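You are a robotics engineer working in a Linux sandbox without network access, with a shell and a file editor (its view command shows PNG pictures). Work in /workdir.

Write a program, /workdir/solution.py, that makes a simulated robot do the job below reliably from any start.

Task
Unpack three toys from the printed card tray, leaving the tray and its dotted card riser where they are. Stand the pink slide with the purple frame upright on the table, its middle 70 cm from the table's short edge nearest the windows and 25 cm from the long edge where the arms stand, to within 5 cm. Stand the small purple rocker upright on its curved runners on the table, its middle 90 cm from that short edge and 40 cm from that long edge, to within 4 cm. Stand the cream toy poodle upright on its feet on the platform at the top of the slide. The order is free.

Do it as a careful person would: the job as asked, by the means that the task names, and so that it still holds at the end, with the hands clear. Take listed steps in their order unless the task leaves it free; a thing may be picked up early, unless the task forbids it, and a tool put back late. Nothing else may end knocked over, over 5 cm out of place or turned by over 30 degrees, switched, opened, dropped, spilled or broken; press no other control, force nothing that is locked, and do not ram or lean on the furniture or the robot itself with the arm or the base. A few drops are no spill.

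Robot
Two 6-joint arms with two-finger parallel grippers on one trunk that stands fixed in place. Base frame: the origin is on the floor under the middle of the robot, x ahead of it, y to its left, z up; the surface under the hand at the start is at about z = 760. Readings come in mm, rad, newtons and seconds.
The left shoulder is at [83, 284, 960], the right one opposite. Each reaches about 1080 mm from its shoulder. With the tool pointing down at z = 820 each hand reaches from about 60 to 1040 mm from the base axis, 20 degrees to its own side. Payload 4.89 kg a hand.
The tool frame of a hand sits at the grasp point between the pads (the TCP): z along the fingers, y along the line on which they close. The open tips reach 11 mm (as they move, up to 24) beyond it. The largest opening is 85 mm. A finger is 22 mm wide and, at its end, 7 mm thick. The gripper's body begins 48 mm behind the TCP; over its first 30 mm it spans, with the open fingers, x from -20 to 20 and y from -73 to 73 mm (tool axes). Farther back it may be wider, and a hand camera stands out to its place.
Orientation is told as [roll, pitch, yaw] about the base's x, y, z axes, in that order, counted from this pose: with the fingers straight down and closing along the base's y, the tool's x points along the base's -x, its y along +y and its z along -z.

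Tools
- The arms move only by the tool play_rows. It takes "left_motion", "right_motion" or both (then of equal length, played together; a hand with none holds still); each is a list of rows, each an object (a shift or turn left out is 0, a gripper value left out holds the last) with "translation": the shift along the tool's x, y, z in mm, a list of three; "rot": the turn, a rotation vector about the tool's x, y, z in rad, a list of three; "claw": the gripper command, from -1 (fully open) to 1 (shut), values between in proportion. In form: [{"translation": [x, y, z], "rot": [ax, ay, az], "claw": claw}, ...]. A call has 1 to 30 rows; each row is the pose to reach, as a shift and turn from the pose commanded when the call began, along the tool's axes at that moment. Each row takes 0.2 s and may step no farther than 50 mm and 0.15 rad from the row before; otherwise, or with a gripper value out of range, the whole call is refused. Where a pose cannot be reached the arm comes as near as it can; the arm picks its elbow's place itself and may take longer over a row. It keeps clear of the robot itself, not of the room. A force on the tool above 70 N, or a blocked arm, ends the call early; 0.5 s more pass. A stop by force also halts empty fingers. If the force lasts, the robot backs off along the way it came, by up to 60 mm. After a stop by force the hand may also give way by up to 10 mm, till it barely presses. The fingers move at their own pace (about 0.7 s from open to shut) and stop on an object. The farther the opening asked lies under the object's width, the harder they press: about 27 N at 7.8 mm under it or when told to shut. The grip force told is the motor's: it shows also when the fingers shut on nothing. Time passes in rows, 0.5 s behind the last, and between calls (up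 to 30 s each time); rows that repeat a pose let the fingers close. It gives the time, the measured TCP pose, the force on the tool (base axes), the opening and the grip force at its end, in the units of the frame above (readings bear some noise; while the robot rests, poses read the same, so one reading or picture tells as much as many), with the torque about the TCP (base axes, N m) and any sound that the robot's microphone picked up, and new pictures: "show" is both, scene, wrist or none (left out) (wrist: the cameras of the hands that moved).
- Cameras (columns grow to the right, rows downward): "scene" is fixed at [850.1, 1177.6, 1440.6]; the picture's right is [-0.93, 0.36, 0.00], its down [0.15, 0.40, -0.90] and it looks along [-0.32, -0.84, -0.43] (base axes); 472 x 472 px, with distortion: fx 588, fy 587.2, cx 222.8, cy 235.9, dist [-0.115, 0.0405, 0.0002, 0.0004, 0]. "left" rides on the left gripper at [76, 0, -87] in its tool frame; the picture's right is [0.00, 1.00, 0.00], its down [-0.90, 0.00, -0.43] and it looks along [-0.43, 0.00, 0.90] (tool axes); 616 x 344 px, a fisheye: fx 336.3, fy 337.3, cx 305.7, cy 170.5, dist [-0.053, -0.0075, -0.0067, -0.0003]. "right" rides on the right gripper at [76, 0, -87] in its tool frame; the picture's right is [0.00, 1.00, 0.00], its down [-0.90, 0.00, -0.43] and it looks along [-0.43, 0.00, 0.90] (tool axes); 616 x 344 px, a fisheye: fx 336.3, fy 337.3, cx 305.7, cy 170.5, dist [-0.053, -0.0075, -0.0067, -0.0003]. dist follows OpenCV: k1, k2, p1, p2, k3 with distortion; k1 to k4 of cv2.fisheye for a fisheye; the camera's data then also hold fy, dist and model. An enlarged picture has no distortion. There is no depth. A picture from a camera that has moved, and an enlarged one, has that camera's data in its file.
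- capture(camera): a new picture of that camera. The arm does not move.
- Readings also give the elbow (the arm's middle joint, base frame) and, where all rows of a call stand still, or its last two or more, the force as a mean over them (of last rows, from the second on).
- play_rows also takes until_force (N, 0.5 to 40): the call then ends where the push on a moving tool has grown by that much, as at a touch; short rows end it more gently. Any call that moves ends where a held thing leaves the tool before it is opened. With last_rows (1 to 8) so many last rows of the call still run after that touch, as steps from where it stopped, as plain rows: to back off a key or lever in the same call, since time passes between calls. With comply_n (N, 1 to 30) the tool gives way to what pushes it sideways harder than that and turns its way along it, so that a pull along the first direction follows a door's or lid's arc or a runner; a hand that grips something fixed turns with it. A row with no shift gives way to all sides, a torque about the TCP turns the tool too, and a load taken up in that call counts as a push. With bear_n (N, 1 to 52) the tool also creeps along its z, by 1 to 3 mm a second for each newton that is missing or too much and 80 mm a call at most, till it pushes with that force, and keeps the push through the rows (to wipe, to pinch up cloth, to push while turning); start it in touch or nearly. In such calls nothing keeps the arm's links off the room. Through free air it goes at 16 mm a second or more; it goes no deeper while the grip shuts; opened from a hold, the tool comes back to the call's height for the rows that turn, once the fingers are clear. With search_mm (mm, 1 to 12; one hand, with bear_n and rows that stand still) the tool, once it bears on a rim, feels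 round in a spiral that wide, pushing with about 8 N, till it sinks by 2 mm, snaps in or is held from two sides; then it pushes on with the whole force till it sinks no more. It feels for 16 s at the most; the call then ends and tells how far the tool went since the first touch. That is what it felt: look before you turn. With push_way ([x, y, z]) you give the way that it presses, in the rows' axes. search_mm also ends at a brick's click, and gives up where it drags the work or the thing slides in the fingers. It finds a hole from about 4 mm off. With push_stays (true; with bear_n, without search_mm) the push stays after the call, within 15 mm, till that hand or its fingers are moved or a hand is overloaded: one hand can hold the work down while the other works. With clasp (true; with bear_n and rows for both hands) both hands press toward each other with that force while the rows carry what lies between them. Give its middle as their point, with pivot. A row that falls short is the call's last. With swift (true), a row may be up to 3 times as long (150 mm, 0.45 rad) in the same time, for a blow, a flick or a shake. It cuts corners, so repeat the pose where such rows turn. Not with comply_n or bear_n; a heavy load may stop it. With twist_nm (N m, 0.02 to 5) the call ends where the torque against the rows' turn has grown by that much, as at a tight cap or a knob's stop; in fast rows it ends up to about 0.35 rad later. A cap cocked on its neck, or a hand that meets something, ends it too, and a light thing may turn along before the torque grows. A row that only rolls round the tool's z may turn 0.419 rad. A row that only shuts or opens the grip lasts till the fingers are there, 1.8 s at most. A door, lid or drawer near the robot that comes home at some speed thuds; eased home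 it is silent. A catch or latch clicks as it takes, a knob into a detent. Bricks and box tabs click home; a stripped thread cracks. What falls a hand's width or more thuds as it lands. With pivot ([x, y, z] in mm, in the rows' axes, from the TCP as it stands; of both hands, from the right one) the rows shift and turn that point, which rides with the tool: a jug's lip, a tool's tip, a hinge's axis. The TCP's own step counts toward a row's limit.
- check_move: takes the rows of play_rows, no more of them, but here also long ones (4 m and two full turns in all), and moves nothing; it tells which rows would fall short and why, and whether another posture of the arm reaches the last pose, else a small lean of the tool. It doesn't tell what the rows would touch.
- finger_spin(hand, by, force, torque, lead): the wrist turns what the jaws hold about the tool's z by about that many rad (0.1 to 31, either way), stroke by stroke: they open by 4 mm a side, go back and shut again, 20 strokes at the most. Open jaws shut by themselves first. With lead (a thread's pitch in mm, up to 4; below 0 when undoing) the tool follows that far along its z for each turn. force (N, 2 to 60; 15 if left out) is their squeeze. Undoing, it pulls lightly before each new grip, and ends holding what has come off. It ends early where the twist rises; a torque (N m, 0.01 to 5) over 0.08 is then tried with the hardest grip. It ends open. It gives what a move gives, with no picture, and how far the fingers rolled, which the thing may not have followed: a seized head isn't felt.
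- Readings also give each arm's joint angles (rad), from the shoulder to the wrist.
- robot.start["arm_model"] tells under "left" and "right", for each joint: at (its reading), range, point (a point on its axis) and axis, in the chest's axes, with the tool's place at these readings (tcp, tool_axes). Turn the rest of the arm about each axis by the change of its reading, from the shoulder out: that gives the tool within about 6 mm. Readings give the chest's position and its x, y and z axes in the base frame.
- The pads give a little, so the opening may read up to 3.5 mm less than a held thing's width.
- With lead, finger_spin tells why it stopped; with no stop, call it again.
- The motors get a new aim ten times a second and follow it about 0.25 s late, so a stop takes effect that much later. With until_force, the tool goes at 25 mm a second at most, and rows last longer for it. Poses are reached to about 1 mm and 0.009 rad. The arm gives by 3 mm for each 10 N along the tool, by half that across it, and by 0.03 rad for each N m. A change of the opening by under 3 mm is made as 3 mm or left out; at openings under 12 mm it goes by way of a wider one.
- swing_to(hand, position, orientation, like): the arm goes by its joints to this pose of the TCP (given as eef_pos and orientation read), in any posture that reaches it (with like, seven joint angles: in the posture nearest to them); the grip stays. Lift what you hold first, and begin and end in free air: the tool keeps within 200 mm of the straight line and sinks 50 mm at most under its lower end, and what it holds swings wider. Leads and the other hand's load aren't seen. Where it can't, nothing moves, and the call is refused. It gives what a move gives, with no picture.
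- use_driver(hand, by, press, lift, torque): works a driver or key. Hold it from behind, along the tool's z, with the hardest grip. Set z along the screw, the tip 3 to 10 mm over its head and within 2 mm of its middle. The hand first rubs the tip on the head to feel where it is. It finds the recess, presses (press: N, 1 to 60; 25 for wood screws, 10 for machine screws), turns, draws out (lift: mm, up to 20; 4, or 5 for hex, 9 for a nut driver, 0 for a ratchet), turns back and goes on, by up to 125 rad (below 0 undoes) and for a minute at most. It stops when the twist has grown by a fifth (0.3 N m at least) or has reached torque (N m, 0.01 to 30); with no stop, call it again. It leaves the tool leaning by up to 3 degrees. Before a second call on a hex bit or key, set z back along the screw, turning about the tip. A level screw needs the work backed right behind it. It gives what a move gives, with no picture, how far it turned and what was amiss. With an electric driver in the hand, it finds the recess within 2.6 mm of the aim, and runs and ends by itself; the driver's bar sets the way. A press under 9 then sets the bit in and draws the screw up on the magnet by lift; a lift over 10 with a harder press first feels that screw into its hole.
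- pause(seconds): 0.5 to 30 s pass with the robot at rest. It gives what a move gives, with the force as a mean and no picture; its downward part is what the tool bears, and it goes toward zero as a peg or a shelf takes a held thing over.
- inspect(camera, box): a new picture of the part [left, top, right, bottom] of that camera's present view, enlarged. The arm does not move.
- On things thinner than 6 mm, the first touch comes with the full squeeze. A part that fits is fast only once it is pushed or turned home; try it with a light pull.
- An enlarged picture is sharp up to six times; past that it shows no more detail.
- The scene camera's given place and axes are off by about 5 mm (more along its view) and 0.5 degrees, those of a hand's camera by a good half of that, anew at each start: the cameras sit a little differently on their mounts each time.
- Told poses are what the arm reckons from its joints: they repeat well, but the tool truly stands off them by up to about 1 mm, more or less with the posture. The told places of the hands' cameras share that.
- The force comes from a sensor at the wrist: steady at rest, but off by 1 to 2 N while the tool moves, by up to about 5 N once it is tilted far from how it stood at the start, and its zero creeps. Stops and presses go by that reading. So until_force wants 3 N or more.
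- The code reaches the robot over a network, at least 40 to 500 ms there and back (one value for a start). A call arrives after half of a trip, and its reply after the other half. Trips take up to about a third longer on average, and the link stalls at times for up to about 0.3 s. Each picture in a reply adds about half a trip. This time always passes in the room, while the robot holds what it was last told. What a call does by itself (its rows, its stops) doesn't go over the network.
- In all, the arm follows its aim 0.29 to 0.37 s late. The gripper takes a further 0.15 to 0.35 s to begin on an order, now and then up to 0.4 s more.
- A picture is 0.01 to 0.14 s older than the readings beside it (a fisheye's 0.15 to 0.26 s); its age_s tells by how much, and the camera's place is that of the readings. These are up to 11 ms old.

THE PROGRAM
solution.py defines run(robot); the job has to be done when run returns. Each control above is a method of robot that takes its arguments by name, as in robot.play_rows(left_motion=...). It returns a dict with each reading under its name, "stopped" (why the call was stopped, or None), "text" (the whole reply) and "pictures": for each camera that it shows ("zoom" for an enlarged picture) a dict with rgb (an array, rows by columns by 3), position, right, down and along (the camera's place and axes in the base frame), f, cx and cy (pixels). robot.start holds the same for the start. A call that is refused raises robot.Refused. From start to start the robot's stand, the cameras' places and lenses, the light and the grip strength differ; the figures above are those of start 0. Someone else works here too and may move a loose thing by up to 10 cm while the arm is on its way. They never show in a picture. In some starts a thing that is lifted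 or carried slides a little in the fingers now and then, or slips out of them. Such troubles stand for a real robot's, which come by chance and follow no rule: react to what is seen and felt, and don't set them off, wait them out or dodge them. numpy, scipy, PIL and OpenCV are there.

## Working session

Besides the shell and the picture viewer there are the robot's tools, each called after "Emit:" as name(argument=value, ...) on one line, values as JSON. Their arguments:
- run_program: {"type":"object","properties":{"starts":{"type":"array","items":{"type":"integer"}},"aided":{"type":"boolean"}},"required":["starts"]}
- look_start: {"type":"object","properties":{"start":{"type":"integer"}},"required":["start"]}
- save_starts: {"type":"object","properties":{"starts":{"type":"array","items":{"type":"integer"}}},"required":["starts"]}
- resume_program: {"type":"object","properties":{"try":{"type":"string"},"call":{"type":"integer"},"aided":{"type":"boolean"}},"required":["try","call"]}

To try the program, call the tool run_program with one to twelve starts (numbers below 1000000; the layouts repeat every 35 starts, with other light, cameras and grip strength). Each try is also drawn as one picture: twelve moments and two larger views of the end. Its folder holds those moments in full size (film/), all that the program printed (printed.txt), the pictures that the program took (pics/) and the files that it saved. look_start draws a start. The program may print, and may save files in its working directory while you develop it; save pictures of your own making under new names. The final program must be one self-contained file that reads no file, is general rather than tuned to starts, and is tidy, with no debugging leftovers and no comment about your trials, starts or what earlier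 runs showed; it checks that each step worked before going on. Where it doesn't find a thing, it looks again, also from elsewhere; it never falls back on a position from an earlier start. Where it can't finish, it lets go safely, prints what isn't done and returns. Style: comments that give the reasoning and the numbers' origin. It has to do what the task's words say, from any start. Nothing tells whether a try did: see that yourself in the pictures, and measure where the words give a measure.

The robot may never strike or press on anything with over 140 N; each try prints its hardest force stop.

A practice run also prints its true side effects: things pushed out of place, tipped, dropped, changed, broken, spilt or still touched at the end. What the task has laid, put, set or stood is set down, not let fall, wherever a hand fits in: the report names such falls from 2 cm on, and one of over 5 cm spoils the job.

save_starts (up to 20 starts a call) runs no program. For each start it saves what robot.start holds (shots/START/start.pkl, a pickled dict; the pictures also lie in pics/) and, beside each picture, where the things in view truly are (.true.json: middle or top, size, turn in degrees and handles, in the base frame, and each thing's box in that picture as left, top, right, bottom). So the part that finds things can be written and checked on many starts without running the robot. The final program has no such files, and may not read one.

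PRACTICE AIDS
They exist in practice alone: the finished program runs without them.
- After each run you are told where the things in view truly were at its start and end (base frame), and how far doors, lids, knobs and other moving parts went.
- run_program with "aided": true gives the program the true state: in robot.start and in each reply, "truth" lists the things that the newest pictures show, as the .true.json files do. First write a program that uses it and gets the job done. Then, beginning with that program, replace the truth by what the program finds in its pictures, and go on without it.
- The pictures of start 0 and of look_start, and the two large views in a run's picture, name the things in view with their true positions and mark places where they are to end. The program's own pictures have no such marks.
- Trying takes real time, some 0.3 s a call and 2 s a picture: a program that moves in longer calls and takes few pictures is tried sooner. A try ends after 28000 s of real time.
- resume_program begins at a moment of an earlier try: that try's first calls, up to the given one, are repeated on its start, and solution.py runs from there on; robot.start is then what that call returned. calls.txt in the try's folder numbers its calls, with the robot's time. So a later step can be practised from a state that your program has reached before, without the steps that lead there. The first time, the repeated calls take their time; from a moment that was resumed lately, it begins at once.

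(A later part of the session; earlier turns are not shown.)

```bash
cd /workdir; ls -la src dev; wc -l src/*
```

```text
dev:
total 104
drwxr-xr-x 2 agent agent 4096 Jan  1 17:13 .
drwxr-xr-x 8 agent agent 4096 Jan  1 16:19 ..
-rw-r--r-- 1 agent agent 6374 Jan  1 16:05 base.py
-rw-r--r-- 1 agent agent  163 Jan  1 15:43 data.py
-rw-r--r-- 1 agent agent  237 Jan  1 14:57 dump.py
-rw-r--r-- 1 agent agent 1087 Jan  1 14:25 ex1.py
-rw-r--r-- 1 agent agent 3089 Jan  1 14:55 ex2.py
-rw-r--r-- 1 agent agent 2511 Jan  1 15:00 ex3.py
-rw-r--r-- 1 agent agent 2250 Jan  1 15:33 ex4.py
-rw-r--r-- 1 agent agent 5578 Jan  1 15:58 ex5.py
-rw-r--r-- 1 agent agent 1198 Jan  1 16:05 ex6.py
-rw-r--r-- 1 agent agent  350 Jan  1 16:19 lib.py
-rw-r--r-- 1 agent agent 2610 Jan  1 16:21 poses.py
-rw-r--r-- 1 agent agent 1148 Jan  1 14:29 rect.py
-rw-r--r-- 1 agent agent  816 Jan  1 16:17 show.py
-rw-r--r-- 1 agent agent 2038 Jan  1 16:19 t_ba.py
-rw-r--r-- 1 agent agent 1797 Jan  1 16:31 t_edge.py
-rw-r--r-- 1 agent agent 2215 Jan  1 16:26 t_fit.py
-rw-r--r-- 1 agent agent 2281 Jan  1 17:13 t_id.py
-rw-r--r-- 1 agent agent  806 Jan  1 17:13 t_ih.py
-rw-r--r-- 1 agent agent  377 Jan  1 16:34 t_ik.py
-rw-r--r-- 1 agent agent 2181 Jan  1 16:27 t_pm.py
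-rw-r--r-- 1 agent agent 1089 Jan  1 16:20 t_rect.py
-rw-r--r-- 1 agent agent 1610 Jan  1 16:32 t_tray.py

src:
total 68
drwxr-xr-x 2 agent agent  4096 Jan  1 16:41 .
drwxr-xr-x 8 agent agent  4096 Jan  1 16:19 ..
-rw-r--r-- 1 agent agent  3173 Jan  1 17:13 p1.py
-rw-r--r-- 1 agent agent  6996 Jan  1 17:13 p2.py
-rw-r--r-- 1 agent agent  5788 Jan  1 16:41 p25.py
-rw-r--r-- 1 agent agent 12174 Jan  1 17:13 p3.py
-rw-r--r-- 1 agent agent  3348 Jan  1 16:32 p4.py
-rw-r--r-- 1 agent agent 10114 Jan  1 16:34 p5.py
-rw-r--r-- 1 agent agent 11201 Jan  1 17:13 p6.py
   97 src/p1.py
  124 src/p2.py
   97 src/p25.py
  217 src/p3.py
   65 src/p4.py
  202 src/p5.py
  201 src/p6.py
 1003 total
```

```bash
cd /workdir; cat src/p1*.py src/p2_*.py src/p2.py 2>/dev/null | head -400
```

```text
import functools
import itertools
from collections import namedtuple

import cv2
import numpy as np
from scipy.optimize import least_squares
from scipy.spatial.distance import cdist
from scipy.spatial.transform import Rotation

# Units are mm, rad and N.  A pose is a pair (origin, 3x3 matrix whose columns are the axes).
TABLE_Z = 760.0                    # from the robot's description
X, Y, UP = np.eye(3)
NO_BALLS = np.zeros((0, 4))


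# ---------------------------------------------------------------- geometry

def unit(v):
    v = np.asarray(v, float)
    return v / np.maximum(np.linalg.norm(v, axis=-1, keepdims=True), 1e-9)


def turn(rotvec):
    return Rotation.from_rotvec(rotvec).as_matrix()


def rotvec(R):
    return Rotation.from_matrix(R).as_rotvec()


def angle(a, b):
    """Degrees between two directions."""
    return np.degrees(np.arccos(np.clip(unit(a) @ unit(b), -1, 1)))


def yawed(degrees):
    return turn(UP * np.radians(degrees))


def align(a, b):
    """The least rotation that takes direction a to direction b."""
    axis = np.cross(a, b)
    if np.linalg.norm(axis) < 1e-6:
        axis = np.cross(a, [0.8, 0.6, 0.01])
    return turn(unit(axis) * np.radians(angle(a, b)))


def compose(a, b):
    return a[0] + a[1] @ b[0], a[1] @ b[1]


def inverse(a):
    return -a[1].T @ a[0], a[1].T


def placed(pose, points):
    return points @ pose[1].T + pose[0]


def shifted(pose, by):
    return pose[0] + by, pose[1]


def tool_pose(reading, hand):
    """Orientation is told from the pose with the fingers down and the tool's x along -x."""
    R = Rotation.from_euler('xyz', reading[hand + '_orientation']).as_matrix() @ np.diag([-1., 1, -1])
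    return np.array(reading[hand + '_eef_pos'], float), R


# ---------------------------------------------------------------- cameras

class View:
    """A picture of the hand camera with the tool pose and the opening at which it was taken."""

    def __init__(self, picture, tool, width, mount):
        self.picture, self.tool, self.width = picture, tool, width
        self.eye, self.axes = compose(tool, mount)

    def project(self, points):
        """Pixels of points in the base frame; what the lens cannot see lands far outside."""
        p, c = (points - self.eye) @ self.axes, self.picture
        r = np.maximum(np.hypot(p[:, 0], p[:, 1]), 1e-9)
        off_axis = np.arctan2(r, p[:, 2])
        if c.get('model') == 'fisheye':
            d = off_axis * np.polyval([*c['dist'][::-1], 1], off_axis ** 2)
        else:
            d = np.tan(np.minimum(off_axis, 1.55))
        d = np.where(off_axis > (1.15 if c.get('model') == 'fisheye' else 1.5), 1e2, d)
        return p[:, :2] * (d / r)[:, None] * [c['f'], c.get('fy', c['f'])] + [c['cx'], c['cy']]

    def colours(self, points):
        """The colours that the picture shows at a grid of points, and where it shows any."""
        px = self.project(points.reshape(-1, 3)).astype(np.float32).reshape(*points.shape[:2], 2)
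        rgb = self.picture['rgb']
        inside = np.all((px > 1) & (px < np.array(rgb.shape[1::-1]) - 2), axis=2)
        return cv2.remap(rgb, px, None, cv2.INTER_LINEAR).astype(np.float32), inside


# ---------------------------------------------------------------- shapes
# Every thing is a union of balls (x, y, z, radius), which serves both to compare it with a
# picture and to keep the gripper off it.  The sizes were measured in rectified close-ups.
# A toy's origin is under its middle when it stands upright, with z up.

def rod(points, radius, step):
    """Balls along a polyline."""
    points = np.array(points, float)
    way = np.r_[0, np.cumsum(np.linalg.norm(np.diff(points, axis=0), axis=1))]
    at = np.linspace(0, way[-1], int(way[-1] / step) + 2)
    return np.array([[*(np.interp(s, way, c) for c in points.T), radius] for s in at])


def sheet(edge_a, edge_b, radius, step):
    """Balls over the surface between two polylines of equally many points."""
    a, b = np.array(edge_a, float), np.array(edge_b, float)
    n = int(np.linalg.norm(a - b, axis=1).max() / step) + 2
    return np.vstack([rod(a + (b - a) * t, radius, step) for t in np.linspace(0, 1, n)])


def both_sides(*parts):
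    balls = np.vstack(parts)
    return np.vstack([balls, balls * [1, -1, 1, 1]])


def slide_shape():
    """x runs from the chute's foot to the ladder; two pierced plates carry the platform."""
    outline = [(33, 3.5), (33, 20), (30.2, 40), (26.5, 60), (25.3, 75), (27.5, 100), (28, 115),
               (27, 124), (22, 131), (11, 134.5)]
    plate = sheet([(64.5 - w, 28, z) for w, z in outline], [(64.5 + w, 28, z) for w, z in outline], 3.5, 5.5)
    rims = []
    for z, radius in ((104, 18.5), (33.5, 21)):
        plate = plate[np.hypot(plate[:, 0] - 64.5, plate[:, 2] - z) > radius]
        rims.append(rod([(64.5 + radius * np.cos(a), 28, z + radius * np.sin(a))
                         for a in np.linspace(0, 2 * np.pi, 17)], 3.5, 5.5))
    rungs = [rod([(x, 2, z), (x, 22, z)], 3, 5) for x0, z in ((92, 22), (88, 44), (85, 65)) for x in (x0, x0 - 6)]
    rail = [(33, 94.5), (21, 92.5), (11, 87.5), (0, 80), (-20, 61), (-41, 44), (-61, 28), (-82, 17), (-98, 13)]
    bed = [(33, 87), (21, 85.5), (11, 79), (0, 71), (-20, 53.5), (-41, 37), (-61, 22), (-82, 9.5), (-98, 3)]
    chute_side = sheet([(x, 20.5, z) for x, z in rail], [(x, 20.5, z) for x, z in bed], 2.5, 5.5)
    chute = sheet([(x, 3, z + 1) for x, z in bed], [(x, 15, z + 1) for x, z in bed], 3.5, 7)
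    platform = sheet([(37, 3, 83), (82, 3, 83)], [(37, 21, 83), (82, 21, 83)], 4, 7)
    return {'purple': both_sides(plate, *rims, *rungs), 'pink': both_sides(chute_side, chute, platform)}


def rocker_shape():
    """x runs from the handlebar to the backrest; the runners are arcs of 53 mm radius."""
    runner = [(53 * np.sin(a), 15.3, 55.2 - 53 * np.cos(a)) for a in np.linspace(-0.74, 0.74, 9)]
    bars = [runner, [(-20, 15.3, 23.5), (19, 15.3, 23.5)], [(-16, 0, 26), (-18.5, 0, 41), (-18.5, 14, 41)]]
    struts = [[(x0, 15.3, 23), (x1, 15.3, z)] for x0, x1, z in ((-13, -19.5, 7), (0, 0, 3), (13, 19.5, 7))]
    slats = [[(x, 1.5, 25), (x, 14, 25)] for x in (-16, -7, 2, 11)]
    backrest = sheet([(18, 1.5, 26), (18, 1.5, 42)], [(18, 13, 26), (18, 13, 42)], 1.9, 3.5)
    return {'purple': both_sides(*(rod(b, 2.2, 3) for b in bars), *(rod(s, 1.7, 3) for s in struts),
                                 *(rod(s, 2, 3) for s in slats), backrest, [(0, 15.3, 14, 2.5)])}


def poodle_shape():
    """x runs from the tail to the nose."""
    trunk = [(3.8, 0, 19.4, 7.3), (-4.2, 0, 19.7, 10.2), (-11, 0, 20.8, 8.1), (9.7, 0, 29.1, 8.7),
             (7.1, 0, 32.6, 6), (19.5, 0, 27, 3.7), (-19.3, 0, 27.3, 3.9)]
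    legs = [rod([(x, 4.2, 13), (x, 5.8, 6)], 2.8, 3) for x in (4.7, -12.2)]
    feet = [(x, 5.8, 3.7, 3.7) for x in (4.6, -12.4)]
    ears = rod([(4.5, 7.5, 22), (6.5, 8.3, 30)], 3, 4)
    return {'fleece': np.vstack([trunk, both_sides(*legs, feet, ears)])}


def tray_shape():
    """The green of the print: lawn round a sandpit, a tree's crown, and grass up both ends.
    x runs along the tray, y from the low front flap to the back wall, z = 0 is the table."""
    lawn = sheet([(-203, -131, 2), (223, -131, 2)], [(-203, 12, 2), (223, 12, 2)], 6, 10)
    lawn = lawn[np.hypot((lawn[:, 0] - 155) / 70, (lawn[:, 1] + 50) / 32) > 1]
    crown = sheet([(-8, 74, 2), (106, 74, 2)], [(20, 130, 2), (80, 130, 2)], 6, 10)
    wall = sheet([(-210, -125, 6), (-210, 12, 6)], [(-227, -102, 70), (-218, 40, 80)], 6, 10)
    flap = sheet([(233, -110, 6), (233, 12, 6)], [(281, -125, 56), (281, 12, 56)], 6, 10)
    return {'green': np.vstack([lawn, crown, wall, flap])}


def tray_walls():
    """The back wall, the side wall that leans out, and the hinged flaps in front and at the end."""
    return np.vstack([sheet([(-212, 137, 3), (232, 137, 3)], [(-212, 137, 95), (232, 137, 95)], 2, 4),
                      sheet([(-210, -137, 3), (-210, 137, 3)], [(-231, -107, 76), (-212, 137, 95)], 2, 4),
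                      sheet([(-212, -138, 3), (255, -138, 3)], [(-220, -144, 19), (255, -144, 19)], 2, 4),
                      sheet([(230, -135, 3), (230, 145, 3)], [(290, -135, 70), (290, 145, 95)], 2, 4)])


def slab(half_x, half_y, top):
    """Balls that make a flat top in a relief."""
    return sheet([(4 - half_x, 4 - half_y, top - 4), (half_x - 4, 4 - half_y, top - 4)],
                 [(4 - half_x, half_y - 4, top - 4), (half_x - 4, half_y - 4, top - 4)], 4, 5)


def gripper_boxes(width):
    """The gripper as boxes (middle, half sizes) in the tool frame, at an opening."""
    tip, w = fingertip(width), width / 2
    pair = [((-11, w, tip - 6), (11, w + 7, tip)),                 # the thin end of a finger
            ((-11, w, tip - 38), (11, w + 13, tip - 6)),           # the rest of the pad
            ((-14, w, tip - 52), (14, w + 33, tip - 36)),          # knuckle
            ((-20, min(w, 30), -60), (20, max(w + 31, 60), tip - 46))]    # links
    boxes = pair + [((a[0], -b[1], a[2]), (b[0], -a[1], b[2])) for a, b in pair]
    boxes += [((-20, -66, -100), (20, 66, -48)),                   # palm
              ((-38, -40, -190), (38, 40, -78)),                   # body and flange
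              ((38, -22, -118), (97, 22, -78)),                    # camera on its bracket
              ((-57, -21, -122), (-33, 21, -80))]                  # plug box opposite
    low, high = np.array(boxes, float).transpose(1, 0, 2)
    return (low + high) / 2, (high - low) / 2


def fingertip(width):
    """The fingers swing on links: their tips stand 11 mm beyond the TCP when open, 24 when shut."""
    return np.interp(width, [0, 30, 50, 65, 85], [24, 24, 22, 19, 11])


CORNERS = np.array(list(itertools.product((-1, 1), repeat=3)))


@functools.lru_cache
def gripper_points(width):
    """Points over the gripper's surface, close enough that no wall of the relief fits between."""
    points = []
    for middle, half in zip(*gripper_boxes(width)):
        grid = np.stack(np.meshgrid(*(np.linspace(-1, 1, int(h / 3.5) + 2) for h in half)), axis=-1).reshape(-1, 3)
        points.append(middle + half * grid[np.abs(grid).max(axis=1) == 1])
    return np.vstack(points)
```

```bash
cd /workdir; cat src/p25.py src/p3.py
```

```text
class Thing:
    """A shape in its colours, the most telling colour first; thinnest is its finest detail."""

    def __init__(self, name, parts, thinnest):
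        self.name, self.parts, self.thinnest = name, parts, thinnest
        self.colour = next(iter(parts))
        self.balls = np.vstack(list(parts.values()))
        centres, radii = self.balls[:, :3], self.balls[:, 3:]
        self.middle = ((centres - radii).min(axis=0) + (centres + radii).max(axis=0)) / 2
        self.radius = (np.linalg.norm(centres - self.middle, axis=1) + radii[:, 0]).max()
        self.blob = parts[self.colour][:, :3].mean(axis=0)         # where a picture's blob has its middle
        self.spread = self.radius + np.linalg.norm(self.blob - self.middle)

    def at(self, pose):
        return moved(pose, self.balls)


def moved(pose, balls):
    return np.c_[placed(pose, balls[:, :3]), balls[:, 3]]


# Where a toy can be pinched: the point between the pads, the line on which they close, the width
# there, the opening to come with, how far past the point the tips may go (best first), the
# directions the fingers best point in, and a cost for how little the hold is to be trusted.
Site = namedtuple('Site', 'point closing width opening depths best cost')
Grasp = namedtuple('Grasp', 'cost tool site')                      # tool: its pose in the toy's frame


class Toy(Thing):
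    """rests: each stable way to lie, as (the toy's direction that points down, how many moves it
    takes from there to the goal).  One grip can tip a toy by about 100 degrees at most, for the
    camera on one side of the hand and the plug box on the other must stay off the table."""

    def __init__(self, name, parts, thinnest, rests, sites, headroom):
        super().__init__(name, parts, thinnest)
        self.rests = [(unit(down), moves) for down, moves in rests]
        self.sites, self.headroom = sites, headroom

    def grasps(self):
        """Every way round each site in which the open fingers come in without touching the toy."""
        found = []
        for site, degrees in itertools.product(self.sites, range(0, 360, 10)):
            z = turn(site.closing * np.radians(degrees)) @ np.roll(site.closing, 1)
            off_best = min(angle(z, best) for best in site.best)
            for (k, depth), y in itertools.product(enumerate(site.depths), (site.closing, -site.closing)):
                tool = (site.point + z * (depth - fingertip(site.width)), np.stack([np.cross(y, z), y, z], axis=1))
                if off_best < 65 and all(self.gap(shifted(tool, -z * back), site.opening) > 1 for back in (0, 15, 30)):
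                    found.append(Grasp(site.cost + 0.4 * k + off_best / 40, tool, site))
        return sorted(found, key=lambda grasp: grasp.cost)

    def gap(self, tool, width):
        """The least distance between the toy and the gripper, whose pose is given in the toy's frame."""
        middles, halves = gripper_boxes(width)
        outside = np.abs(placed(inverse(tool), self.balls[:, :3])[:, None] - middles) - halves
        return (np.linalg.norm(np.maximum(outside, 0), axis=2) - self.balls[:, 3:]).min()

    def resting(self, down, yaw, place):
        """The pose on the table with the middle over place."""
        R = yawed(yaw) @ align(down, -UP)
        origin = place - R @ self.middle
        origin[2] = TABLE_Z - (self.balls[:, :3] @ R[2] - self.balls[:, 3]).min()
        return origin, R


SIDES = (-1, 1)
SLIDE = Toy('slide', slide_shape(), 3,
            rests=[(-UP, 1), (Y, 1), (-Y, 1), ((1, 0, 0.05), 1), ((-0.65, 0, 0.76), 2)],
            # Across the waist of one plate, under the chute: close to the centre of mass, and with
            # the fingers 30 degrees off the plate's normal it serves both lying and standing.
            sites=[Site(np.array([64, 27.5 * s, 58]), X, 65, 82, (21,), [(0, -0.87 * s, -0.5)], 0) for s in SIDES]
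            + [Site(np.array(point), Y, 63, 82, (12, 2), [-UP, UP, X, -X], cost)
               for point, cost in (((50, 0, 112), 1.5), ((50, 0, 70), 2), ((50, 0, 20), 2.5))],
            headroom=40)
ROCKER = Toy('rocker', rocker_shape(), 1.5,
             rests=[(-UP, 1), (Y, 1), (-Y, 1), (UP, 2), ((0.78, 0, 0.62), 2), ((-0.78, 0, 0.62), 2)],
             # Seat against runners; handlebar against backrest; side against side; a runner's two ends.
             sites=[Site(np.array([0, 0, 13.3]), UP, 25.3, 40, (12, 7), [Y, -Y], 0),
                    Site(np.array([0, 0, 34.5]), X, 42.4, 60, (9, 4), [(0, 0.77 * s, -0.64) for s in SIDES], 0.3),
                    Site(np.array([0, 0, 19]), Y, 35, 52, (10, 3), [-UP, UP, X, -X], 0.5)]
             + [Site(np.array([0, 15.3 * s, 16]), X, 76, 85, (8,), [(0, -0.7 * s, -0.7), (0, 0.7 * s, -0.7)], 2)
                for s in SIDES],
             headroom=15)
POODLE = Toy('poodle', poodle_shape(), 3,
             rests=[(-UP, 1), ((-0.19, 0.98, 0.1), 2), ((-0.19, -0.98, 0.1), 2), ((-0.4, 0, 0.9), 3)],
             # Nose against tail is the one hold that fits between the slide's plates; else the
             # flanks, or rump against hind feet.
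             sites=[Site(np.array([0, 0, 27]), X, 46, 62, (16, 11, 6), [-UP, Y, -Y], 0),
                    Site(np.array([-5, 0, 20]), Y, 21, 40, (10, 4), [-UP, UP, X, -X], 1),
                    Site(np.array([-11, 0, 15.5]), UP, 31, 50, (6,), [Y, -Y, X], 2)],
             headroom=15)
PLATFORM = np.array([60.5, 0, 87])                                 # the middle of its top, in the slide's frame
TRAY = Thing('tray', tray_shape(), 4)
RISER = Thing('riser', {'dotted': slab(67.5, 42.5, 32) + [0, 0, 4, 0]}, 4)     # balls centred on its top
RISER_SEAT = np.array([-132.5, 84.2, 0])                           # its place when pushed into the tray's corner


# ---------------------------------------------------------------- seeing

def chroma(rgb, white):
    """log(red/green) and log(blue/green) relative to the white table: free of shading and cast."""
    c = np.log((rgb + 4) / white)
    return c[..., 0] - c[..., 1], c[..., 2] - c[..., 1]


def colour_masks(rgb, white):
    """The bounds lie between the clusters that these materials form in the chroma plane."""
    u, v = chroma(rgb, white)
    lit = rgb.max(axis=-1) > 30
    # Blur and glow spread a colour past its edge; the edge is where it has fallen to half.
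    strong = u + v > 0.5 * cv2.dilate(np.minimum(u + v, 0.9), disc(3))
    fawn = (v > -0.55) & (u > -0.1 + 0.35 * np.maximum(-0.25 - v, 0))          # not the lawn's sheen
    masks = {'purple': (u > 0.1) & (v > 0.14) & (v > 0.6 * u + 0.02) & strong,
             'pink': (u > 0.1) & (u < 0.58) & (v > 0.03) & (v <= 0.6 * u + 0.02) & strong,
             'red': (u >= 0.58) & (v > 0.15) & (v <= 0.6 * u),
             'green': (v < -0.55) & (u < 0.05),
             'cream': fawn & (u < 0.55) & (v < -0.13 + 0.6 * np.maximum(u - 0.1, 0)),   # also in pink glow
             'pale': fawn & (u < 0.24) & (v < 0.06)}
    return {name: mask & lit for name, mask in masks.items()}


def disc(radius):
    return cv2.getStructuringElement(cv2.MORPH_ELLIPSE, (2 * int(radius + 0.5) + 1,) * 2)


def morph(mask, operation, radius):
    return cv2.morphologyEx(mask.astype(np.uint8), operation, disc(radius)) > 0


def fleece(rgb, masks, scale):
    """The poodle's tufts are as white as the table, but bumpy, and joined to its cream body."""
    shade = np.log(rgb.sum(axis=2) + 30)
    bumps = cv2.GaussianBlur(shade, (0, 0), 0.4 * scale) - cv2.GaussianBlur(shade, (0, 0), 2 * scale) > 0.035
    body = morph(masks['cream'], cv2.MORPH_OPEN, 1.2 * scale)
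    pale = masks['pale'] | masks['cream']
    whole = morph(body | (bumps & pale & morph(body, cv2.MORPH_DILATE, 9 * scale)), cv2.MORPH_CLOSE, 2 * scale)
    whole = morph(whole & pale, cv2.MORPH_OPEN, 1.5 * scale)
    labels = cv2.connectedComponents(whole.astype(np.uint8))[1]
    return whole & np.isin(labels, labels[body])


class Patch:
    """The part of a view round a point, redrawn through a stereographic lens aimed at that point.

    Such a lens shows every ball as a circle, however near it is and whichever lens took the view.
    """
    SIZE = 256

    def __init__(self, view, middle, radius, white):
        self.view, self.eye = view, view.eye
        self.distance = np.linalg.norm(middle - self.eye)
        self.axes = align(view.axes[:, 2], unit(middle - self.eye)) @ view.axes
        self.focal = self.SIZE / 2 / np.tan(np.arcsin(min(radius / self.distance, 0.93)) / 2)
        self.scale = self.focal / 2 / self.distance               # pixels per mm at the middle
        fine = np.stack(np.meshgrid(*[np.arange(2 * self.SIZE) / 2 - 0.25] * 2), axis=2)
        rgb, inside = view.colours(self.eye + self.rays(fine))
        self.rgb = cv2.GaussianBlur(cv2.resize(rgb, None, fx=0.5, fy=0.5, interpolation=cv2.INTER_AREA), (0, 0), 0.6)
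        self.hidden = ~inside[::2, ::2] | self.fingers()
        self.masks = {c: m & inside[::2, ::2] for c, m in colour_masks(self.rgb, white).items()}
        for colour in ('cream', 'pale'):                           # a lit finger can look like either
            self.masks[colour] &= ~self.hidden
        self.masks['dotted'] = morph(self.masks['red'], cv2.MORPH_CLOSE, 4 * self.scale)
        self.masks['fleece'] = fleece(self.rgb, self.masks, self.scale)

    def rays(self, pixels):
        t = (pixels - self.SIZE / 2) / self.focal
        t2 = np.sum(t * t, axis=-1, keepdims=True)
        return np.concatenate([2 * t, 1 - t2], axis=-1) / (1 + t2) @ self.axes.T

    def project(self, points):
        """Pixels, and pixels per mm there."""
        p = (points - self.eye) @ self.axes
        scale = self.focal / np.maximum(np.linalg.norm(p, axis=-1) + p[..., 2], 1)
        return p[..., :2] * scale[..., None] + self.SIZE / 2, scale

    def draw(self, balls, grow=0.0):
        image = np.zeros((self.SIZE, self.SIZE), np.uint8)
        pixels, scale = self.project(balls[:, :3])
        near = np.abs(pixels - self.SIZE / 2).max(axis=1) < self.SIZE
        for (x, y), r in zip(pixels[near], ((balls[:, 3] + grow) * scale)[near]):
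            cv2.circle(image, (int(4 * x), int(4 * y)), int(4 * r), 1, -1, shift=2)
        return image > 0

    def fingers(self):
        image = np.zeros((self.SIZE, self.SIZE), np.uint8)
        for middle, half in list(zip(*gripper_boxes(self.view.width)))[:8]:
            pixels = self.project(placed(self.view.tool, middle + CORNERS * (half + 0.5)))[0]
            cv2.fillConvexPoly(image, cv2.convexHull(np.clip(pixels, -3000, 3000).astype(np.int32)), 1)
        return image > 0


class Silhouette:
    """What one patch tells of one thing: where its colours are, and where it cannot be."""

    def __init__(self, patch, thing, others=NO_BALLS, alike=NO_BALLS, expected=None):
        """others: balls of known things that may cover it; alike: of those that have its colour;
        expected: its own balls, where its pose is roughly known."""
        self.patch, self.thing = patch, thing
        in_front = np.linalg.norm(others[:, :3] - patch.eye, axis=1) < patch.distance - 5
        covered = patch.draw(np.vstack([others[in_front], alike]), 2)
        # Burnt-out highlights have no colour, so they tell as little as what is covered.
        unknown = patch.hidden | covered | (patch.rgb.min(axis=2) > 235)
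        if not isinstance(thing, Toy):                             # toys lie on the tray and the riser
            unknown |= morph(patch.masks['purple'] | patch.masks['pink'] & ~patch.masks['dotted']
                             | patch.masks['fleece'] & (thing is RISER), cv2.MORPH_DILATE, 2)
        masks = {c: morph(patch.masks[c], cv2.MORPH_OPEN, thing.thinnest / 2 * patch.scale) & ~covered
                 for c in thing.parts}
        self.seen = np.any(list(masks.values()), axis=0)
        # Only blobs at the expected place, or else the large one near the middle, are this thing.
        _, labels, stats, middles = cv2.connectedComponentsWithStats(
            morph(self.seen, cv2.MORPH_DILATE, 2 * patch.scale).astype(np.uint8))
        weight = np.bincount(labels[masks[thing.colour]], minlength=len(stats)) * np.exp(
            -np.sum((middles / Patch.SIZE - 0.5) ** 2, axis=1) / 0.06)
        own = np.isin(labels, weight.argmax() if expected is None else labels[patch.draw(expected) & self.seen])
        main = np.argwhere(own & masks[thing.colour])[:, ::-1]
        self.ray = patch.rays(main.mean(axis=0)) if len(main) > 30 else None
        self.outlines = {}
        for colour, mask in masks.items():
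            rim = np.argwhere(own & mask & ~morph(mask, cv2.MORPH_ERODE, 1))[:, ::-1]
            self.outlines[colour] = rim[::len(rim) // 160 + 1].astype(float)
        allowed = (self.seen | unknown).astype(np.uint8)
        self.depth = (cv2.distanceTransform(1 - allowed, cv2.DIST_L2, 5).clip(0.5, 500)
                      - cv2.distanceTransform(allowed, cv2.DIST_L2, 5).clip(0.5, 500))
        self.field = np.dstack([self.depth, *np.gradient(cv2.GaussianBlur(self.depth, (0, 0), 1))[::-1]])

    def share_seen(self, pose):
        """How much of the thing, in this pose, shows its colours."""
        drawn = self.patch.draw(self.thing.at(pose))
        return (drawn & self.seen).sum() / max(drawn.sum(), 1)

    def misfits(self, pose, every=1):
        """Two lists of (mm, model point, direction in which moving that point makes it worse):
        balls that stick out of the allowed area, and outline points that no ball reaches."""
        patch, out, short = self.patch, [], []
        for colour, balls in self.thing.parts.items():
            balls = balls[::every]
            points = placed(pose, balls[:, :3])
            pixels, scale = patch.project(points)
            f = cv2.remap(self.field, pixels[None].astype(np.float32), None, cv2.INTER_LINEAR,
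                          borderMode=cv2.BORDER_REPLICATE)[0]
            out.append((f[:, 0] / scale + balls[:, 3], points, unit(f[:, 1:])))
            rim = self.outlines[colour][::every]
            if len(rim):
                gaps = cdist(rim, pixels) - balls[:, 3] * scale
                k = gaps.argmin(axis=1)
                short.append(((gaps[np.arange(len(k)), k] + 0.5) / scale[k], points[k], unit(pixels[k] - rim)))
        for terms in filter(None, (out, short)):
            mm, points, n = map(np.concatenate, zip(*terms))
            p = (points - patch.eye) @ patch.axes
            r = np.linalg.norm(p, axis=1)
            way = np.c_[n, 0 * r] - (np.sum(n * p[:, :2], axis=1) / (r + p[:, 2]))[:, None] * (p / r[:, None] + UP)
            yield np.maximum(mm, 0), points, way @ patch.axes.T


FINE = [4, 4, 3, 3, 3, 2, 2, 2, 2, 2, 2, 2]                        # misfit scales for a last polish
LEVEL = np.eye(6)[:, [0, 1, 5]]                                    # the freedom of a thing that stays on its support


def refine(silhouettes, pose, scales, freedom=np.eye(6), pivot=None, every=1):
    """Robust Gauss-Newton on the misfits, one step per scale (mm) from which a misfit counts as
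    something else's.  The columns of freedom are the allowed (shift, turn about the pivot).
    Returns the pose and its cost: 0 is perfect, 1 means that one of the two lists fails wholly."""
    thing = silhouettes[0].thing
    for scale in (*scales, None):
        centre = placed(pose, thing.middle) if pivot is None else pivot
        H, g, cost = np.diag([1, 1, 1] + [thing.radius ** 2 / 4] * 3) * 2e-3, np.zeros(6), 0
        for s in silhouettes:
            for mm, points, way in s.misfits(pose, every):
                ratio = (mm / (scale or 3)) ** 2
                cost += np.mean(ratio / (1 + ratio)) / len(silhouettes)
                J = np.c_[way, np.cross(points - centre, way)]
                weight = (mm > 0) / (1 + ratio) ** 2 / len(mm)
                H += J.T @ (J * weight[:, None])
                g += J.T @ (mm * weight)
        if scale is None:
            return pose, cost
        step = -1.5 * freedom @ np.linalg.solve(freedom.T @ H @ freedom, freedom.T @ g)
        R = turn(step[3:])
        pose = centre + step[:3] + R @ (pose[0] - centre), R @ pose[1]


def crossing(eyes, rays):
    """The point nearest to some rays."""
    across = np.eye(3) - rays[:, :, None] * rays[:, None, :]
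    return np.linalg.solve(across.sum(axis=0), np.einsum('nij,nj->i', across, eyes))


def search(silhouettes, centre):
    """The best pose whatever way up the thing lies, with its blob near centre."""
    thing = silhouettes[0].thing
    turns = np.concatenate([[yawed(a) @ align(down, -UP) for down, _ in thing.rests for a in range(0, 360, 12)],
                            Rotation.random(500, random_state=0).as_matrix()])
    rough = np.zeros(len(turns))
    for s, (colour, balls) in itertools.product(silhouettes, thing.parts.items()):
        balls, rim = balls[::len(balls) // 50 + 1], s.outlines[colour][::4]
        pixels, scale = s.patch.project(centre + (balls[:, :3] - thing.blob) @ turns.transpose(0, 2, 1))
        x, y = np.clip(pixels, 0, Patch.SIZE - 1).astype(int).transpose(2, 0, 1)
        rough += np.clip(s.depth[y, x] / scale + balls[:, 3], 0, thing.radius / 4).mean(axis=1)
        if len(rim):
            gaps = np.linalg.norm(pixels[:, None] - rim[None, :, None], axis=3) / scale[:, None] - balls[:, 3]
            rough += np.clip(gaps.min(axis=2), 0, thing.radius / 4).mean(axis=1)
    starts = []
    for R in turns[np.argsort(rough)]:
        if all(np.trace(R.T @ other) < 2.7 for other in starts):          # over 30 degrees apart
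            starts.append(R)
            if len(starts) == 24:
                break
    wide = thing.radius / 4
    fits = [refine(silhouettes, (centre - R @ thing.blob, R), np.geomspace(wide, 3, 10), every=len(thing.balls) // 300 + 1)
            for R in starts]
    fits = [refine(silhouettes, pose, FINE) for pose, _ in sorted(fits, key=lambda f: f[1])[:5]]
    return min(fits, key=lambda f: f[1])
```

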